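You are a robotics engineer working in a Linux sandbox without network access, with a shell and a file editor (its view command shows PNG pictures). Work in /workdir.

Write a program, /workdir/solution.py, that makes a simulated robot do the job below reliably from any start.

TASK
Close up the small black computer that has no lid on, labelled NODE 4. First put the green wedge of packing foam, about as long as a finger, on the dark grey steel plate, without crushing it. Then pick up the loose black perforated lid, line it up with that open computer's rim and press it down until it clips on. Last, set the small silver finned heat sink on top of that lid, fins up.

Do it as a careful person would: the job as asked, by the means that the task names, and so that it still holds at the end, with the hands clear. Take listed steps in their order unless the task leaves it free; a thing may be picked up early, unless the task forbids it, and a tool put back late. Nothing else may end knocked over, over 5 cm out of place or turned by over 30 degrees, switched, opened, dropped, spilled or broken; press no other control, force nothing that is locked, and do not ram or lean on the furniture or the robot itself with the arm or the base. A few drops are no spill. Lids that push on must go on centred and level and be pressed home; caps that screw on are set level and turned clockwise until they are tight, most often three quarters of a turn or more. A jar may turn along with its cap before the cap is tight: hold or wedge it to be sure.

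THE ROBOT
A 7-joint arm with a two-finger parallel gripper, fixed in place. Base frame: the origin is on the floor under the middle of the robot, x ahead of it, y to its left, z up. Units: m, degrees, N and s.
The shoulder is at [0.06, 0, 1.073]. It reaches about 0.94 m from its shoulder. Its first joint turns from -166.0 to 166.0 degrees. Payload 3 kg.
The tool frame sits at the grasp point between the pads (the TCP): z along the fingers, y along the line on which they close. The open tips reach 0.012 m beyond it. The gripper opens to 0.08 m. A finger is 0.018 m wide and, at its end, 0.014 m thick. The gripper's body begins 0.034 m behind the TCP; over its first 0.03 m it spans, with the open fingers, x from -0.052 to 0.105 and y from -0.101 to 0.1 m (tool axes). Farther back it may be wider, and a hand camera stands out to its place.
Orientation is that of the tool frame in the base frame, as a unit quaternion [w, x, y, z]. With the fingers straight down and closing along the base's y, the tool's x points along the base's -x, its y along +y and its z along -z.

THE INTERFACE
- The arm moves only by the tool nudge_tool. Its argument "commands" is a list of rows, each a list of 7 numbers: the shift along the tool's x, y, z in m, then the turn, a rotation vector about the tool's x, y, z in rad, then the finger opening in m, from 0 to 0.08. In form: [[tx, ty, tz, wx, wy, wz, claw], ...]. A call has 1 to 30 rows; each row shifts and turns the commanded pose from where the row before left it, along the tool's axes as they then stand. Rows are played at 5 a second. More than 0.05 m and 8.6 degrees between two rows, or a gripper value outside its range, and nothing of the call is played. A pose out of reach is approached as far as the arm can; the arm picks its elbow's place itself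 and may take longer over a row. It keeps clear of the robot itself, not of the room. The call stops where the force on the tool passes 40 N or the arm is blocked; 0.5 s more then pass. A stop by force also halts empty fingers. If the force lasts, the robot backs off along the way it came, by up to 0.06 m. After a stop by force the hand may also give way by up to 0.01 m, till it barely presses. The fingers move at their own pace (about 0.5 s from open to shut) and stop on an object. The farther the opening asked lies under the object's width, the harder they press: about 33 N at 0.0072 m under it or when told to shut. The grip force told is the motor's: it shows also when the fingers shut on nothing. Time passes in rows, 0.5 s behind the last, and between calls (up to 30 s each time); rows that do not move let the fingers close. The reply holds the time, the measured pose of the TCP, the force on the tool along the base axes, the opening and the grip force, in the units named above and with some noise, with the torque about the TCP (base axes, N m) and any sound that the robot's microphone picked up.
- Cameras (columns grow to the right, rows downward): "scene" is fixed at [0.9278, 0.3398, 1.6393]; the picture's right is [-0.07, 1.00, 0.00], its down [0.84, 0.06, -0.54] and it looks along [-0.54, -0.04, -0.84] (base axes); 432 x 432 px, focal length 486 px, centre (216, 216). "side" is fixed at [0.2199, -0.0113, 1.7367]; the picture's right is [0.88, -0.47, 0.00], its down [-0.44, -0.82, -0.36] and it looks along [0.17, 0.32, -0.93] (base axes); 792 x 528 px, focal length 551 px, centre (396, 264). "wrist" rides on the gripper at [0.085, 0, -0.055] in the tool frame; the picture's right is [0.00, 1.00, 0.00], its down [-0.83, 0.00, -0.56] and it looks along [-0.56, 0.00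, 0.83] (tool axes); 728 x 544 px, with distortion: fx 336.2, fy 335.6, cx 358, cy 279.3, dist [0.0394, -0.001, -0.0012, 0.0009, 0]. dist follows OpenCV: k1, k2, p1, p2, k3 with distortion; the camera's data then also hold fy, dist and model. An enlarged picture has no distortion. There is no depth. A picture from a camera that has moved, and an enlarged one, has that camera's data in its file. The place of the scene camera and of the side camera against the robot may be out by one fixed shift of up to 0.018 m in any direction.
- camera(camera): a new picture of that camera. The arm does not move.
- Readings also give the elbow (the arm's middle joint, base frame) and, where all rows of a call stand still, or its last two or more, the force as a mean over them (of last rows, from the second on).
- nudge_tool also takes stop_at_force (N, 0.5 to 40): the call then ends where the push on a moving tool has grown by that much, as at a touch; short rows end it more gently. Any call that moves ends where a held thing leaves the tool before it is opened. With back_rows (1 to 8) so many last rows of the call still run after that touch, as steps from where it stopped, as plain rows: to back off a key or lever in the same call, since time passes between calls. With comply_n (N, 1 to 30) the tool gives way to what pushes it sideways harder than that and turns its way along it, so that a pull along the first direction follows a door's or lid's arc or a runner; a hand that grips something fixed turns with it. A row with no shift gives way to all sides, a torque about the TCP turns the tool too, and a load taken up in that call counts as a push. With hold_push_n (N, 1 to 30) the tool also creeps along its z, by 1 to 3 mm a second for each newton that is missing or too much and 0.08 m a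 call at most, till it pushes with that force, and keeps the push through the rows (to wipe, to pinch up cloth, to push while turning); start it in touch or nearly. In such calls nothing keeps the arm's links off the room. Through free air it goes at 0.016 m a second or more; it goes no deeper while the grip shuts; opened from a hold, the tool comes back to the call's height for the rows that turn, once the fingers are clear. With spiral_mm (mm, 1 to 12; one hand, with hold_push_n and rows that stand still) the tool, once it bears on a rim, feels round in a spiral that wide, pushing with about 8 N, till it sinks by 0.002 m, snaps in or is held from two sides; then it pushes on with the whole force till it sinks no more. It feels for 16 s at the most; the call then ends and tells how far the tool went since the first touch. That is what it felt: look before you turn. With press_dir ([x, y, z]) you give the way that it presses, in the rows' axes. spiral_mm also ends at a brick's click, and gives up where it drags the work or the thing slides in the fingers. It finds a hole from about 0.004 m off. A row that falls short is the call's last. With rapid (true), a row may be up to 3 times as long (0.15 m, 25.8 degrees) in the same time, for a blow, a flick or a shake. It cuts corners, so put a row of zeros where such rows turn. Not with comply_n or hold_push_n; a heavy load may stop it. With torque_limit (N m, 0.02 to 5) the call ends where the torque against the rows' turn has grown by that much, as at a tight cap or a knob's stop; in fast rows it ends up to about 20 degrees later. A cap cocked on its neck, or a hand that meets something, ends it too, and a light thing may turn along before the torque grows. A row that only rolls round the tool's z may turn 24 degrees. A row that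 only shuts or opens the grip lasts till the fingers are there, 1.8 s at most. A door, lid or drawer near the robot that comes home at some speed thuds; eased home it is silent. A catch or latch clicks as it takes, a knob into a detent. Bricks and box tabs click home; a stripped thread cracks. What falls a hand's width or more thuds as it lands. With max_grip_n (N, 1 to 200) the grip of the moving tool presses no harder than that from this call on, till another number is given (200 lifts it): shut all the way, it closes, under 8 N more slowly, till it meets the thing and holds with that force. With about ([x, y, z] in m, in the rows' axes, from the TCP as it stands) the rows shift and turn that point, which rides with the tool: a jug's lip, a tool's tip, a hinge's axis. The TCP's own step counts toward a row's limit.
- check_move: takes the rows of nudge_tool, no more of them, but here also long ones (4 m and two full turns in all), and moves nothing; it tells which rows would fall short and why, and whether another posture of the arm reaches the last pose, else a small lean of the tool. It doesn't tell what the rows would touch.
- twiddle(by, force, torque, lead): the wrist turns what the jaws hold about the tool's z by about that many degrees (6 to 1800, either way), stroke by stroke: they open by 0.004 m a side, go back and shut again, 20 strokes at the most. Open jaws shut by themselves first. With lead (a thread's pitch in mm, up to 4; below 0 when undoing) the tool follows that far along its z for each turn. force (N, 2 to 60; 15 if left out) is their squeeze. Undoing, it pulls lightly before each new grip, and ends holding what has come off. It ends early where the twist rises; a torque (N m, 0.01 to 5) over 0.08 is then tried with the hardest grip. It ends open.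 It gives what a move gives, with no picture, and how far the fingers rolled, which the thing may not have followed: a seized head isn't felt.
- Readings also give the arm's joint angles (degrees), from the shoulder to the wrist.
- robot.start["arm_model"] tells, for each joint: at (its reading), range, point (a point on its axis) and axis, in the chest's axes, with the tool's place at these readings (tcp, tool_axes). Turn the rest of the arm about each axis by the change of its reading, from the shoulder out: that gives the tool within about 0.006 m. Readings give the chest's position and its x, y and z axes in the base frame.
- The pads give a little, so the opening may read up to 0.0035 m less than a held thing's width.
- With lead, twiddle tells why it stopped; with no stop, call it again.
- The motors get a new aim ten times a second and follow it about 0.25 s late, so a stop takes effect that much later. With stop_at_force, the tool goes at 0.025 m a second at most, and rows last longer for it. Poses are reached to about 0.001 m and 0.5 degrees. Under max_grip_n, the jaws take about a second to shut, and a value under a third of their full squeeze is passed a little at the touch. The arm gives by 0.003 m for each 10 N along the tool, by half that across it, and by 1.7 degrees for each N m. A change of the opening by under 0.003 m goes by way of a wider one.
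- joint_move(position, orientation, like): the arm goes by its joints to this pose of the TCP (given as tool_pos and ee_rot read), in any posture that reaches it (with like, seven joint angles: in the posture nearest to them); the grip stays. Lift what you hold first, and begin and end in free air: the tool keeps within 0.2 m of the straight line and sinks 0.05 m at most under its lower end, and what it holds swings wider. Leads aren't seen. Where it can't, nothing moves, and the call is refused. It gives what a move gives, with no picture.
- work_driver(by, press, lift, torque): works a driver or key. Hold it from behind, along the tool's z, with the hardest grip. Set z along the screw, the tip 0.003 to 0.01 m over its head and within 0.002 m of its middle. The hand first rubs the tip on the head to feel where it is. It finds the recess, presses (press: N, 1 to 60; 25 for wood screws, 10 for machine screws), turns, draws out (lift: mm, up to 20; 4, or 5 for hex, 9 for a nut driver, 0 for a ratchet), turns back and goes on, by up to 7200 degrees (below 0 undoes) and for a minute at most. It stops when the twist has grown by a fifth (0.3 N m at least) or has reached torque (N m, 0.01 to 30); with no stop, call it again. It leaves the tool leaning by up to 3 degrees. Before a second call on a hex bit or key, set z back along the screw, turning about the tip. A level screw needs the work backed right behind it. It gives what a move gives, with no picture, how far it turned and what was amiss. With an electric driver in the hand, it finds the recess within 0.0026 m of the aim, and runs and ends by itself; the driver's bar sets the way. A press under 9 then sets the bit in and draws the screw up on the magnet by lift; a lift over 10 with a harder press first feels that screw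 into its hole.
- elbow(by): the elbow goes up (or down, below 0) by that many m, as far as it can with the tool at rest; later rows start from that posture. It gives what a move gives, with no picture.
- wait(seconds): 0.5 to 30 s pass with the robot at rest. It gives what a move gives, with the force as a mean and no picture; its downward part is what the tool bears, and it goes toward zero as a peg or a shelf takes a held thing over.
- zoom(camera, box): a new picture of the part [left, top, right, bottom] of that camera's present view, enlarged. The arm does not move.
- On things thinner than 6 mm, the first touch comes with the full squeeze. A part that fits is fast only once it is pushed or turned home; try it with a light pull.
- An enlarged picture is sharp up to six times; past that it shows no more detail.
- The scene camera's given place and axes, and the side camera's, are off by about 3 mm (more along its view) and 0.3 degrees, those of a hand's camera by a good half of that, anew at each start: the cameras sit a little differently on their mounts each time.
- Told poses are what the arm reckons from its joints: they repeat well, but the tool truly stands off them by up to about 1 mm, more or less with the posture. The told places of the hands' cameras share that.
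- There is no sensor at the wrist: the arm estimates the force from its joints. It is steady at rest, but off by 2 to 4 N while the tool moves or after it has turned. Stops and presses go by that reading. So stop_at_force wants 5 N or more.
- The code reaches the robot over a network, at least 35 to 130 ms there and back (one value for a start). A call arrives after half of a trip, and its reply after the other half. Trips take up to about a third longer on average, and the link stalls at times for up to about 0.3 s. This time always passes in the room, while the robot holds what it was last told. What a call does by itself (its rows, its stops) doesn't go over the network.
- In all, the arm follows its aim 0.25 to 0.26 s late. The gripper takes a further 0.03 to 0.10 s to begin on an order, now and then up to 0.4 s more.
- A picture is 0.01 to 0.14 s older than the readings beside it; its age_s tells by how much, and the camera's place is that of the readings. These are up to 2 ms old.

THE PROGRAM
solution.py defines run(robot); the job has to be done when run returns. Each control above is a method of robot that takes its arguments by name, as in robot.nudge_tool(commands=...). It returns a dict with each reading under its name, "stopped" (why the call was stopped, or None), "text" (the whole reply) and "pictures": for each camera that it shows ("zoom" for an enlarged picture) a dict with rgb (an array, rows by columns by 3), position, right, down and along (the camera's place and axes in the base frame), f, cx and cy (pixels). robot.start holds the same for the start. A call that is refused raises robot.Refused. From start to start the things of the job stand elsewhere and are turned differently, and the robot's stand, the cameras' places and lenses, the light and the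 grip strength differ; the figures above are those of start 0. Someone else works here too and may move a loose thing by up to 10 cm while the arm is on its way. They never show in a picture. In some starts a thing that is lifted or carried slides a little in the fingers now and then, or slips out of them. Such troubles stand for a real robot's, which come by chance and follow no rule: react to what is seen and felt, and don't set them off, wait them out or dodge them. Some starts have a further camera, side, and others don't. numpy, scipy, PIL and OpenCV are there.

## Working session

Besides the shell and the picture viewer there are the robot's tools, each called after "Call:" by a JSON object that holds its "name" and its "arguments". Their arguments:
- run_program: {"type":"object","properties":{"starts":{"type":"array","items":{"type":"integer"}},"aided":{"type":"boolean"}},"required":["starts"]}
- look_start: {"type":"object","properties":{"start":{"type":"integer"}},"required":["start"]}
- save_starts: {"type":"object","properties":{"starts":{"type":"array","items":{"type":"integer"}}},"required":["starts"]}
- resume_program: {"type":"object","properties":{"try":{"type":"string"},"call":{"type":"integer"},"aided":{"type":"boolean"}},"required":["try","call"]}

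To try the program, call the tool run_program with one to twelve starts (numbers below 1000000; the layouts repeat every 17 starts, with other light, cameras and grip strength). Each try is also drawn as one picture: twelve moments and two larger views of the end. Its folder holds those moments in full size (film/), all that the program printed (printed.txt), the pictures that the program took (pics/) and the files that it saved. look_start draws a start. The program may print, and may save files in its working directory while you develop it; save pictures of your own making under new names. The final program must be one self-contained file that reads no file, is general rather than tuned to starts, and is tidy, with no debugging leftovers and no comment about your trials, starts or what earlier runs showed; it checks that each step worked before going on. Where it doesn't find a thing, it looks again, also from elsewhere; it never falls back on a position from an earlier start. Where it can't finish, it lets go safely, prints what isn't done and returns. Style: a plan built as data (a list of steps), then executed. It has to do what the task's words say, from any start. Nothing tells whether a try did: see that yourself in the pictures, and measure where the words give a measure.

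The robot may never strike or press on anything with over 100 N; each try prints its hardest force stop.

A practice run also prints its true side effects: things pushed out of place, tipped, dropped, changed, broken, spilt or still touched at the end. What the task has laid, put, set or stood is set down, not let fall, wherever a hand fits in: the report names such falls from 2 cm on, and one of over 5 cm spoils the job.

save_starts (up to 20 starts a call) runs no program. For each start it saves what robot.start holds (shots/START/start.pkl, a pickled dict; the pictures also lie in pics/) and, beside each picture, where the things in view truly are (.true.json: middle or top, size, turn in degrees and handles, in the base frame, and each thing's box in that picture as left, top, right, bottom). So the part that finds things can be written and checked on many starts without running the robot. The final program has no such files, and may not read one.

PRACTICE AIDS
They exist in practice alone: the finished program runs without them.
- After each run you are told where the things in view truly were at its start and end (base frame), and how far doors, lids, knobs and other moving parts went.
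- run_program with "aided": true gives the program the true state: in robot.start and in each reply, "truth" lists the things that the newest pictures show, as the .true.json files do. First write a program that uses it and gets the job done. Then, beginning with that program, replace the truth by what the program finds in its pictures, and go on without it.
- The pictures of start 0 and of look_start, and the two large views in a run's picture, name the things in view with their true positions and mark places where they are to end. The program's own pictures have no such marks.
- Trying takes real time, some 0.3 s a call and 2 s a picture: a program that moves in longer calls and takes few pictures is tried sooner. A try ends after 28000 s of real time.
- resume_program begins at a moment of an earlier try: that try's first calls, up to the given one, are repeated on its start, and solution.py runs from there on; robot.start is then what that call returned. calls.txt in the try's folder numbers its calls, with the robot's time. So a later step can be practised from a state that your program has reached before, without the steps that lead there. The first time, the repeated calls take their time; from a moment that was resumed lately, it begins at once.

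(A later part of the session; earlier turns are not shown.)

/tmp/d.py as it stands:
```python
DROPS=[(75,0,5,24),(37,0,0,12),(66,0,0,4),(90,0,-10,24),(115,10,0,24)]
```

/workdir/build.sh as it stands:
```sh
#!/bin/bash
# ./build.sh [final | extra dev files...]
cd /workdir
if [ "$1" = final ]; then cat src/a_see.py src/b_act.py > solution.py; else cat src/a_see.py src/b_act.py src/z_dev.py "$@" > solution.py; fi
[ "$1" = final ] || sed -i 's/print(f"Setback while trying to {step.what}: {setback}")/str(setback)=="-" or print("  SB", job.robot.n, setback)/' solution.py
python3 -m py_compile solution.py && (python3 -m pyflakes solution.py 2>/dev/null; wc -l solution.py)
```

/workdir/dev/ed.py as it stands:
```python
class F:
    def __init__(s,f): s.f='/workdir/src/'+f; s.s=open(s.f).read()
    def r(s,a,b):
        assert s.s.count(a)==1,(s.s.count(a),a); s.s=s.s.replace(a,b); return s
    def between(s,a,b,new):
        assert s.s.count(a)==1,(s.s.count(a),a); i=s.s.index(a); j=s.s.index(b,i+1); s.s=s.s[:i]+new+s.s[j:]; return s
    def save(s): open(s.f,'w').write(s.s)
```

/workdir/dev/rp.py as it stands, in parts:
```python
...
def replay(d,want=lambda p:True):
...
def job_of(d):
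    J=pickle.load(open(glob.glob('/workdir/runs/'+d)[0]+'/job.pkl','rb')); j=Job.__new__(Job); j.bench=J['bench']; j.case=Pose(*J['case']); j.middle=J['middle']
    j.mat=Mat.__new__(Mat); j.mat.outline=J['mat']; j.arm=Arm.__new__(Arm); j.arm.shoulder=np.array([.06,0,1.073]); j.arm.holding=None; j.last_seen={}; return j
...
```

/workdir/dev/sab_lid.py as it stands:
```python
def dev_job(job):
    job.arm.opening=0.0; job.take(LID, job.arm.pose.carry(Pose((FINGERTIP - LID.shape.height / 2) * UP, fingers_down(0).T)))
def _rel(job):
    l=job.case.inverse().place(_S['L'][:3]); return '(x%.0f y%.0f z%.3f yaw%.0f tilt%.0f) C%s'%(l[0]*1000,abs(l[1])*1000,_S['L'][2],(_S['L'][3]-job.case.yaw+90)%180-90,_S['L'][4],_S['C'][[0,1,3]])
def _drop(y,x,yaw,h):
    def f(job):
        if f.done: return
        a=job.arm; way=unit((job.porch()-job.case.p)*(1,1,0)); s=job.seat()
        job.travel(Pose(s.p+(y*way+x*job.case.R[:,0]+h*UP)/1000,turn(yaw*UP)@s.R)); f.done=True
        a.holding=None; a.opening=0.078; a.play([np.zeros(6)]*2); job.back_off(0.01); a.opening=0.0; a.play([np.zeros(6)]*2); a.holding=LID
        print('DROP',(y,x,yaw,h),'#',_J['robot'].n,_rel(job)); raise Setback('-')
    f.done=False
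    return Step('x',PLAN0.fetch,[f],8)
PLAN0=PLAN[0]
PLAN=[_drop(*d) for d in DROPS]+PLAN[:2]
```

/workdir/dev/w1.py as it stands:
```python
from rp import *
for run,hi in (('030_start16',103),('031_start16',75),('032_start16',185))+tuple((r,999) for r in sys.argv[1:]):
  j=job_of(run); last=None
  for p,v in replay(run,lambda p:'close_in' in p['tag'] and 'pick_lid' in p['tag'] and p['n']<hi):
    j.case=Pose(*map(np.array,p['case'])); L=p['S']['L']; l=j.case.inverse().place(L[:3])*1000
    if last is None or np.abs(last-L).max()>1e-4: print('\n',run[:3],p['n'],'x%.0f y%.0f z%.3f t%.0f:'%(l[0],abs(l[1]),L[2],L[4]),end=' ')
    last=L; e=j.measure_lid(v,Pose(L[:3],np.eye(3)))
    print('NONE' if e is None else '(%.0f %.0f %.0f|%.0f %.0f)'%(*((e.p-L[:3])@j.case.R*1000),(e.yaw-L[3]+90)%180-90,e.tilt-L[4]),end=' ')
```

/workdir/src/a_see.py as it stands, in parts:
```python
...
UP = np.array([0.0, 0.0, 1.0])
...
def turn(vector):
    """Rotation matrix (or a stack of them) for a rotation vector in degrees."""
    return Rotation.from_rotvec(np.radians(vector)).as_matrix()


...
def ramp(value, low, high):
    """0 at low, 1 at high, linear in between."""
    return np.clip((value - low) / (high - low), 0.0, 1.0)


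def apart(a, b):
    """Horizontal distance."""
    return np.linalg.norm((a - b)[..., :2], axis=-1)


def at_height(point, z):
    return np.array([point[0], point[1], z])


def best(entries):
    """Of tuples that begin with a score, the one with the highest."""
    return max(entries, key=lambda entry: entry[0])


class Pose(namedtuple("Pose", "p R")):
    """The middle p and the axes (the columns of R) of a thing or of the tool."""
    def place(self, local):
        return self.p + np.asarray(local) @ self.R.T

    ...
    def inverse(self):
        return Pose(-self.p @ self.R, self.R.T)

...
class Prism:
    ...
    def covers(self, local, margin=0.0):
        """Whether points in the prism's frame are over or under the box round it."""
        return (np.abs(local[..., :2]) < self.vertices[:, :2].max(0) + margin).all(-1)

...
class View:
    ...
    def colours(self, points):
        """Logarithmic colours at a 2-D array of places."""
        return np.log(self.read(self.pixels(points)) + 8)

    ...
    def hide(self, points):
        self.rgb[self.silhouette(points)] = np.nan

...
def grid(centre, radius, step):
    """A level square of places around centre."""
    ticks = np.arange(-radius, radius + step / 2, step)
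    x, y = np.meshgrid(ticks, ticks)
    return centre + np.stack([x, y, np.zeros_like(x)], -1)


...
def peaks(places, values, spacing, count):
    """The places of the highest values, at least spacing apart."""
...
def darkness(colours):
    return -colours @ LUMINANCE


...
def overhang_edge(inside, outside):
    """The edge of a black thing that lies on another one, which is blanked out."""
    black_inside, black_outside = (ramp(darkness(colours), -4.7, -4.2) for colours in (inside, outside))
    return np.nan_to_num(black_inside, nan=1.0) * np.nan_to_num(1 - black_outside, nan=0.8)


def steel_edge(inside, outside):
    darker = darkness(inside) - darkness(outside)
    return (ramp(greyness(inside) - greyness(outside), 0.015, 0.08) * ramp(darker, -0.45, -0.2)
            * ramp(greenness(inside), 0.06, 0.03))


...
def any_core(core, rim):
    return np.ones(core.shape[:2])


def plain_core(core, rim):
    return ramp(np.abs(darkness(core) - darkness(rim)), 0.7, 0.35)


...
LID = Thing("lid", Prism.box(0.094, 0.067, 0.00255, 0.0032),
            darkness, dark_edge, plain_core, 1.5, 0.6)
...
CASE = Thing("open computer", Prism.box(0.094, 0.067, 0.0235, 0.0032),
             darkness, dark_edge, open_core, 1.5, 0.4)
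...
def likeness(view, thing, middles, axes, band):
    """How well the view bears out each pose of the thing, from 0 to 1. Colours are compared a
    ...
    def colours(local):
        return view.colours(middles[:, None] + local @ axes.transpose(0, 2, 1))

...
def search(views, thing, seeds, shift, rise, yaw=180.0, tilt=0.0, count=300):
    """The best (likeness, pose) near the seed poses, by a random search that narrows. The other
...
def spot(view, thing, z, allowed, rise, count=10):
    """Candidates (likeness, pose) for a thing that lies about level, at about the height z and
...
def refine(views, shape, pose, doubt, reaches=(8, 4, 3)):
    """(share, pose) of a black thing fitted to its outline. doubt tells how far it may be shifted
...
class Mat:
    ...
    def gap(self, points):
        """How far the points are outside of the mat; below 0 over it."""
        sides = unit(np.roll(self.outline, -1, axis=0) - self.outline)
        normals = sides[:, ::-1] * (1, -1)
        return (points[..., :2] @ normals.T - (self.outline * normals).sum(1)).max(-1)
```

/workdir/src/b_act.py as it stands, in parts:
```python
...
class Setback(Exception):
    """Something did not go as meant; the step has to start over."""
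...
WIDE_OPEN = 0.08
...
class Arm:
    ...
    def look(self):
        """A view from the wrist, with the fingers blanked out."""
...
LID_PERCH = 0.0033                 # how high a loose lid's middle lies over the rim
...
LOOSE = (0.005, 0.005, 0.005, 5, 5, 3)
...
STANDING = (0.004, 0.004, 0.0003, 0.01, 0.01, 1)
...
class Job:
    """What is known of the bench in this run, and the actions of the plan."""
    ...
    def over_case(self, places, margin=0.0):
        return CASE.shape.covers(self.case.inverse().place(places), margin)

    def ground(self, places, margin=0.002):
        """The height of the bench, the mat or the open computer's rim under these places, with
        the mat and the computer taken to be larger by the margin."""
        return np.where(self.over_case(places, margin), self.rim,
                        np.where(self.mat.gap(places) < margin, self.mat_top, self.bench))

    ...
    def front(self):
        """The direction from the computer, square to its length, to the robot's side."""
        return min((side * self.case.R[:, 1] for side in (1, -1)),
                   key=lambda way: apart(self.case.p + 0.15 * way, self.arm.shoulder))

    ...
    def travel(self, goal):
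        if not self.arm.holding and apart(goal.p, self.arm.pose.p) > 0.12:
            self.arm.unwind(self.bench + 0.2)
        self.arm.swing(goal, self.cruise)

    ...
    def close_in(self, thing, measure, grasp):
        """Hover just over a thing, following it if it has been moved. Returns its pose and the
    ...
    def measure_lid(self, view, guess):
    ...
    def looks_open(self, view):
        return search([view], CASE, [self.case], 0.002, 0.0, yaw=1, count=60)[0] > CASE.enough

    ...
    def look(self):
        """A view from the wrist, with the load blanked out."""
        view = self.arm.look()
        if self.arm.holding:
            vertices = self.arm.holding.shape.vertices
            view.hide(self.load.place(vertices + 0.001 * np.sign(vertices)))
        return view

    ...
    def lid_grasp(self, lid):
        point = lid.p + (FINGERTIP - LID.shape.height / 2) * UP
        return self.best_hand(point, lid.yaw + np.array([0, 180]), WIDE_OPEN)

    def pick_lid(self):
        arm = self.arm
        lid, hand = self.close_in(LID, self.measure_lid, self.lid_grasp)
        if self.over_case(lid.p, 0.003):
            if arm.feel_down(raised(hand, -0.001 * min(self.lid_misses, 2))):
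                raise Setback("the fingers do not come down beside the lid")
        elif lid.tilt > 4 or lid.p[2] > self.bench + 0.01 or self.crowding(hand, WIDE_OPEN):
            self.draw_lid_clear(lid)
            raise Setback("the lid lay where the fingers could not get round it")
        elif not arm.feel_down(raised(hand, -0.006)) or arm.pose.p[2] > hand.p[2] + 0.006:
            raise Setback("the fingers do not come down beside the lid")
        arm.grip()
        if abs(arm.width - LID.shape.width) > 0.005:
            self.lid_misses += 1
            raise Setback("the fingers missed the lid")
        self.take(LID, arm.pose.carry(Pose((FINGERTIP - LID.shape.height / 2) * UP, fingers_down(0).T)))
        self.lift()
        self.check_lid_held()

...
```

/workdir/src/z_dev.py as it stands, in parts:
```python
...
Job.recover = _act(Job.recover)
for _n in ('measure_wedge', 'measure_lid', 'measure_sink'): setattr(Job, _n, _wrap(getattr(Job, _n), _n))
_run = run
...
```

View /workdir/pics/a.png

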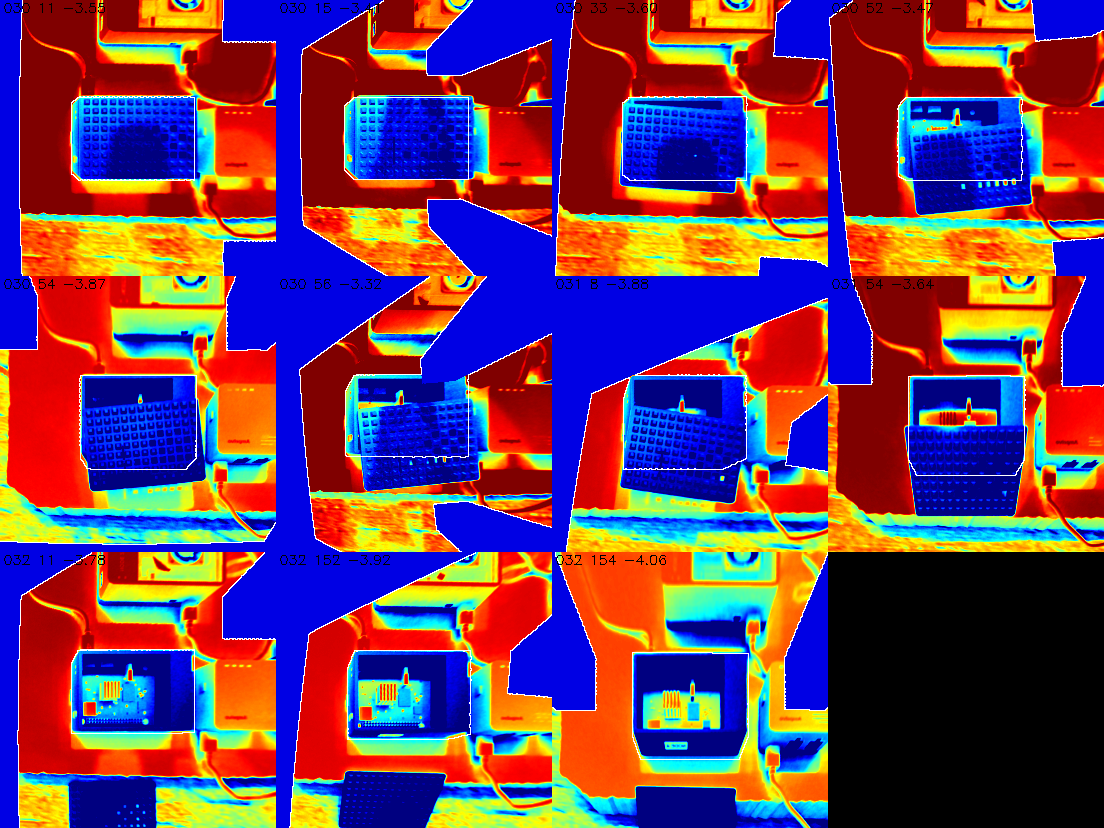

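```bash
cd /workdir/dev && cat > /tmp/e.py <<'EOF'
from ed import F
f=F('a_see.py')
f.between('def overhang_edge(','def steel_edge(','').between('def any_core(','def plain_core(','')
f.r('''LID_ON_RIM = LID._replace(edge=overhang_edge, core=any_core, enough=0.75)
''','')
f.r('''def find_fins(''','''def cover_overhang(view, squared, black):
    """The level pose of the lid, as near to squared as may be, that covers most of what the view
    shows about as dark as black and least of the rest."""
    places = grid(squared.p, 0.12, 0.001)
    votes = np.nan_to_num(2 * ramp(darkness(view.colours(places)) - black, -0.5, -0.2) - 1)
    toll = 20000 * apart(places, squared.p) + 1e6 * (apart(places, squared.p) > 0.04)
    found = []
    for yaw in range(-30, 31, 2):
        axes = turn(yaw * UP) @ squared.R
        footprint = LID.shape.covers(grid(np.zeros(3), 0.06, 0.001) @ axes)
        gain = cv2.filter2D(np.float32(votes), -1, np.float32(footprint)) - toll - 5 * abs(yaw)
        found.append((gain.max(), Pose(peaks(places, gain, 0, 1)[0], axes)))
    return best(found)[1]


def find_fins(''').save()
f=F('b_act.py')
f.between('''        is_open = self.looks_open(view)''','''    def looks_open''','''        is_open = self.looks_open(view)
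        squared = Pose(at_height(self.case.p, self.rim + LID_PERCH), self.case.R)
        black = np.nanmedian(darkness(view.colours(grid(squared.p, 0.03, 0.002))))
        view.hide(self.case.place(CASE.shape.vertices))
        on_rim = cover_overhang(view, squared, black)
        if apart(on_rim.p, squared.p) < 0.015 and not is_open:
            return on_rim
        _, leaning = best(search([view], LID, [self.leaning_lid(distance, slope)], 0.01, 0.002, 15, 6, 200)
                          for distance in (0.04, 0.07, 0.09) for slope in (0, 30))
        fits = [refine([view], LID.shape, on_rim, STANDING), refine([view], LID.shape, leaning, LOOSE)]
        scores = [likeness(view, LID, pose.p[None], pose.R[None], 0.0012)[0] for _, pose in fits]
        print('[%.2f %.2f/%.2f %.2f]' % (scores[0], fits[0][0], scores[1], fits[1][0]), end='')
        score, pose = best((min(score + 0.1, share), pose) for score, (share, pose) in zip(scores, fits))
        return pose if score > LID.enough else None

    def leaning_lid(self, distance, slope):
        """The lid that far in front of the computer, sloping down to whatever is under its front edge."""
        way = self.front()
        axes, middle = turn(slope * np.cross(UP, way)), self.case.p + distance * way
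        to_edge = axes @ way * LID.shape.width / 2 * (slope > 0)
        return Pose(at_height(middle, self.ground(middle + to_edge) + 0.002 - to_edge[2]), axes @ self.case.R)

''').save()
EOF
python3 - < /tmp/e.py; python3 w1.py | grep '\['
```

```text
 030 52 x4 y24 z0.830 t0: [0.55 0.91/0.63 0.90](7 8 -16|-6 15) [0.64 0.89/0.64 0.96](7 -5 -20|1 6) [0.56 0.62/0.66 0.88](20 22 -35|-6 28) 
 030 74 x6 y24 z0.830 t0: [0.59 0.83/0.54 0.86](-1 -0 1|-0 0) [0.63 0.89/0.59 0.92](-1 0 1|-0 0) [0.54 0.62/0.60 0.91](11 10 -28|2 7) 
 031 8 x-4 y31 z0.830 t0: [0.35 0.80/0.59 0.96](5 -1 -18|4 18) (4 -26 1|-9 0) [0.33 0.67/0.60 0.81](8 11 -17|-6 15) 
 031 30 x-4 y31 z0.830 t0: [0.39 0.78/0.59 0.90](4 5 -18|-3 16) [0.63 0.73/0.69 0.87](-8 -10 -24|-0 1) [0.33 0.67/0.58 0.79](8 9 -17|-5 15) 
 031 52 x-1 y45 z0.823 t30: [0.04 0.55/0.55 0.94](0 0 -0|0 -1) [0.20 0.34/0.81 0.86](1 -0 -1|0 -1) [0.05 0.67/0.56 0.86](1 1 -2|0 -0) 
 031 65 x-2 y45 z0.823 t30: [0.11 0.57/0.59 0.97](0 0 -1|0 -0) [0.36 0.50/0.77 0.94](0 -0 -1|-0 -0) [0.30 0.65/0.56 0.89](0 1 -2|0 -0) 
 032 152 x-4 y95 z0.796 t26: (2 3 -22|1 -11) [0.00 0.00/0.87 0.90](-1 -0 0|0 -0) [0.00 0.15/0.76 0.97](-0 1 -1|-0 -0) (4 -95 35|-2 -26) [0.00 0.00/0.75 0.97](-0 1 -1|-0 -1) 
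 032 182 x-4 y98 z0.796 t25: (-3 5 3|-3 2) [0.00 0.00/0.77 0.90](-0 0 -1|-0 -1) sol:977: RuntimeWarning: All-NaN slice encountered
```

```bash
cd /workdir/dev && cat > /tmp/e.py <<'EOF'
from ed import F
f=F('a_see.py')
f.between('def cover_overhang(','    toll =','''def cover_overhang(views, blacks, squared):
    """The level pose of the lid, as near to squared as may be, that covers the most of what the
    views show as dark as their blacks, and the least of the rest."""
    places = grid(squared.p, 0.12, 0.001)
    votes = np.mean([np.nan_to_num(2 * ramp(darkness(view.colours(places)) - black, -0.55, -0.25) - 1)
                     for view, black in zip(views, blacks)], axis=0)
''').r("toll = 20000","toll = 12000").save()
f=F('b_act.py')
f.between('''    def measure_lid(self''','''    def leaning_lid''','''    def measure_lid(self, view, guess):
        def nearby(places):
            return (apart(places, guess.p) < 0.15) & (self.mat.gap(places) > 0)
        seeds = [pose for _, pose in spot(view, LID, self.bench + 0.005, nearby, 0.01, 2)]
        if not seeds:
            return None
        score, pose = search([view], LID, seeds, 0.008, 0.012, yaw=12, tilt=14, count=500)
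        share, pose = refine([view], LID.shape, pose, LOOSE, (14, 8, 4, 3))
        return pose if min(score, share) > LID.enough else None

    def measure_fallen_lid(self, views):
        """A lid that lies on the computer or just before it. Black on black, it shows only where
        it juts out, or else by hiding the green board."""
        is_open = any(self.looks_open(view) for view in views)
        squared = Pose(at_height(self.case.p, self.rim + LID_PERCH), self.case.R)
        blacks = [np.nanmedian(darkness(view.colours(grid(squared.p, 0.03, 0.002)))) for view in views]
        for view in views:
            view.hide(self.case.place(CASE.shape.vertices))
        on_rim = cover_overhang(views, blacks, squared)
        juts_out = apart(on_rim.p, squared.p) > 0.015
        if not (juts_out or is_open):
            return on_rim
        _, leaning = best(search(views, LID, [self.leaning_lid(distance, slope)], 0.01, 0.002, 15, 6, 200)
                          for distance in (0.045, 0.07, 0.095) for slope in (0, 30))
        fits = [(0, None)]
        for seed, doubt, credit in [(leaning, LOOSE, 0.0)] + juts_out * [(on_rim, STANDING, 0.1)]:
            share, pose = refine(views, LID.shape, seed, doubt, (14, 8, 4, 3))
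            score = np.mean([likeness(view, LID, pose.p[None], pose.R[None], 0.002) for view in views])
            print('[%.2f %.2f]' % (score, share), end='')
            fits.append((min(score, share) + credit, pose))
        score, pose = best(fits)
        return pose if score > 0.52 else None

''')
f.between('''        lid, hand = self.close_in(LID''','''        if self.over_case(lid.p, 0.003)''','''        lid = self.look_for_fallen_lid()
        if lid:
            hand = self.lid_grasp(lid)
            self.travel(Pose(at_height(hand.p, self.rim + 0.04), hand.R))
        else:
            lid, hand = self.close_in(LID, self.measure_lid, self.lid_grasp)
''')
f.r('''    def pick_lid(self):''','''    def look_for_fallen_lid(self):
        """Its pose if it was lost near the computer and lies there, from two sides."""
        if LID.name not in self.last_seen or apart(self.last_seen[LID.name].p, self.case.p) > 0.15:
            return None
        self.arm.opening, views = WIDE_OPEN, []
        for way in (-self.front(), self.case.R[:, 0]):
            self.travel(self.arm.hand(self.case.p + 0.03 * self.front() + 0.1 * UP, heading(way)))
            views.append(self.look())
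        return self.measure_fallen_lid(views)

    def pick_lid(self):''')
f.r("np.degrees(np.arctan2(-way[1], -way[0]))","heading(-way)")
f.r("return np.degrees(np.arctan2(*(point - self.shoulder)[1::-1]))","return heading(point - self.shoulder)")
f.save()
F('a_see.py').r('''def at_height(''','''def heading(vector):
    return np.degrees(np.arctan2(vector[1], vector[0]))


def at_height(''').r("return np.degrees(np.arctan2(self.R[1, 0], self.R[0, 0]))","return heading(self.R[:, 0])").save()
EOF
python3 - < /tmp/e.py; cat > w1.py <<'EOF'
from rp import *
for run in sys.argv[1:]:
  j=job_of(run); hi={'030':103,'031':75,'032':185}.get(run[:3],999)
  R=list(replay(run,lambda p:('find' in p['tag'] and hi<999 or 'look_for_fallen_lid' in p['tag']) and 'pick_lid' in p['tag'] and p['n']<hi))
  for (p,v),(q,w) in zip(R[::2],R[1::2]):
    j.case=Pose(*map(np.array,p['case'])); L=p['S']['L']; l=j.case.inverse().place(L[:3])*1000
    if abs(l[1])>160: continue
    print(run[:3],p['n'],'x%.0f y%.0f z%.3f t%.0f:'%(l[0],abs(l[1]),L[2],L[4]),end=' ')
    e=j.measure_fallen_lid([v,w])
    print('NONE' if e is None else '(%.0f %.0f %.0f|%.0f %.0f)'%(*((e.p-L[:3])@j.case.R*1000),(e.yaw-L[3]+90)%180-90,e.tilt-L[4]))
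EOF
python3 w1.py 030_start16 031_start16 032_start16
```

```text
030 11 x-0 y2 z0.832 t0: (1 1 -1|0 0)
030 33 x-7 y7 z0.830 t0: (1 1 1|0 0)
030 52 x4 y24 z0.830 t0: Traceback (most recent call last):
  File "/workdir/dev/w1.py", line 9, in <module>
    e=j.measure_fallen_lid([v,w])
  File "sol", line 991, in measure_fallen_lid
TypeError: can't multiply sequence by non-int of type 'numpy.bool'
```

```bash
cd /workdir/dev && python3 - <<'EOF'
from ed import F
F('b_act.py').r("[(leaning, LOOSE, 0.0)] + juts_out * [(on_rim, STANDING, 0.1)]:","[(leaning, LOOSE, 0.0)] + ([(on_rim, STANDING, 0.1)] if juts_out else []):").save()
EOF
python3 w1.py 030_start16 031_start16 032_start16
```

```text
030 11 x-0 y2 z0.832 t0: (1 1 -1|0 0)
030 33 x-7 y7 z0.830 t0: (1 1 1|0 0)
030 52 x4 y24 z0.830 t0: [0.47 0.69][0.68 0.95](-0 0 0|-0 0)
030 74 x6 y24 z0.830 t0: [0.45 0.53][0.66 0.92](-1 0 1|-0 0)
030 96 x11 y0 z0.830 t0: (-1 1 1|1 0)
031 8 x-4 y31 z0.830 t0: [0.18 0.70][0.26 0.66]NONE
031 30 x-4 y31 z0.830 t0: [0.39 0.68][0.68 0.88](-0 -0 0|0 0)
031 52 x-1 y45 z0.823 t30: [0.69 0.89][0.08 0.27](1 -0 -1|0 -2)
031 65 x-2 y45 z0.823 t30: [0.69 0.94][0.17 0.30](0 -1 -1|0 -2)
032 11 x4 y120 z0.782 t0: [0.74 0.85](-1 0 -1|-1 2)
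032 49 x3 y116 z0.782 t0: [0.41 0.49]NONE
032 80 x-1 y148 z0.782 t0: [0.15 0.74]NONE
032 118 x-7 y120 z0.782 t0: [0.41 0.46]NONE
032 152 x-4 y95 z0.796 t26: [0.89 0.92](-1 0 1|-0 1)
032 168 x-4 y95 z0.796 t26: (4 -95 35|-2 -26)sol:981: RuntimeWarning: All-NaN slice encountered
```

```bash
cd /workdir && sed -i "/print('\[%.2f %.2f\]'/d" src/b_act.py && cat >> dev/sab_lid.py <<'EOF'
_dl=Job.draw_lid_clear
def _dl2(job,lid): _dl(job,lid); print('  drawn to',_rel(job)); raise Setback('-')
Job.draw_lid_clear=_dl2
EOF
sed -i "s/for _n in ('measure_wedge', 'measure_lid', 'measure_sink')/for _n in ('measure_wedge', 'measure_lid', 'measure_sink', 'measure_fallen_lid')/" src/z_dev.py
echo 'DROPS=[(1,1,0,24),(75,0,5,24),(37,0,0,12),(66,0,0,4),(30,-6,8,24),(90,0,-10,24),(3,9,-3,24)]' > /tmp/d.py; python3 dev/res.py 021_start16 45 4 /tmp/d.py dev/sab_lid.py
```

```text
1520 solution.py
```

Call:
{"name": "resume_program", "arguments": {"try": "021_start16", "call": 45, "aided": true}}

```text
start 16: the program ran to its end; ended at 551 s after 288 calls; force stops 0; side effects: none; picture: runs/033_start16/film.png
truly, at the start (base frame, m): foam wedge middle [0.535, 0.591, 0.835], turned -46.0 degrees; steel plate middle [0.542, 0.123, 0.782], turned 42.0 degrees; studded computer middle [0.55, 0.596, 0.817], turned 132.0 degrees; heat sink middle [0.173, 0.393, 0.785], turned -114.0 degrees; black computer lid middle [0.375, 0.375, 0.782], turned -45.0 degrees; router power plug middle [0.468, 0.624, 0.813], turned -47.0 degrees; router reset button middle [0.51, 0.647, 0.819], slid to -0.0 (shut 0.0, open 0.001); mini router middle [0.484, 0.663, 0.817], turned -47.0 degrees
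truly, at the end (base frame, m): foam wedge middle [0.548, 0.122, 0.794], turned -169.0 degrees; steel plate middle [0.542, 0.123, 0.782], turned 42.0 degrees; studded computer middle [0.549, 0.597, 0.817], turned 132.0 degrees; heat sink middle [0.173, 0.393, 0.785], turned -114.0 degrees; black computer lid middle [0.549, 0.597, 0.831], turned -47.0 degrees; router power plug middle [0.469, 0.624, 0.813], turned -47.0 degrees; mini router middle [0.484, 0.663, 0.817], turned -47.0 degrees
truly, parts that move: router reset button slides from 0 (shut) to 1 (open) mm: -0 at the start, -0 to -0 on the way, -0 at the end; node 2 cooling fan turns from 0 (shut) to 360 (open) degrees: -0 at the start, -0 to -0 on the way, -0 at the end; node 3 power button slides from 0 (shut) to 1 (open) mm: -0 at the start, -0 to -0 on the way, -0 at the end; node 4 power button slides from 0 (shut) to 1 (open) mm: -0 at the start, -0 to -0 on the way, -0 at the end
DROP (1, 1, 0, 24) # 4 (x2 y1 z0.832 yaw-0 tilt0) C[  0.55    0.596 132.   ]
DROP (75, 0, 5, 24) # 24 (x-4 y95 z0.796 yaw2 tilt26) C[  0.55    0.596 132.   ]
  drawn to (x-2 y112 z0.782 yaw2 tilt0) C[  0.55    0.596 132.   ]
  drawn to (x-3 y184 z0.782 yaw1 tilt0) C[  0.55    0.596 132.   ]
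DROP (37, 0, 0, 12) # 71 (x-8 y120 z0.782 yaw4 tilt0) C[  0.55    0.596 132.   ]
  drawn to (x-7 y181 z0.782 yaw5 tilt0) C[  0.55    0.596 132.   ]
  SB 102 the fingers lost their hold on the lid
  drawn to (x-5 y202 z0.782 yaw4 tilt0) C[  0.55    0.596 132.   ]
DROP (66, 0, 0, 4) # 140 (x-2 y102 z0.795 yaw2 tilt23) C[  0.55    0.596 132.   ]
  drawn to (x-1 y114 z0.782 yaw2 tilt0) C[  0.55    0.596 132.   ]
  drawn to (x-1 y175 z0.782 yaw2 tilt0) C[  0.55    0.596 132.   ]
DROP (30, -6, 8, 24) # 187 (x-7 y29 z0.830 yaw8 tilt0) C[  0.55    0.596 132.   ]
DROP (90, 0, -10, 24) # 207 (x6 y103 z0.795 yaw2 tilt23) C[  0.55    0.596 132.   ]
  drawn to (x7 y113 z0.782 yaw2 tilt0) C[  0.55    0.596 132.   ]
  drawn to (x7 y176 z0.782 yaw2 tilt0) C[  0.55    0.596 132.   ]
DROP (3, 9, -3, 24) # 254 (x8 y3 z0.830 yaw-2 tilt0) C[  0.55    0.596 132.   ]
Done: the wedge is on the plate, the lid is clipped on and the heat sink stands on it.
clock 547.5 calls 283 bench 0.7801 lens [-0.6102 -1.4975  0.1754]
```

```bash
cd /workdir
./build.sh final
```

```text
1412 solution.py
```

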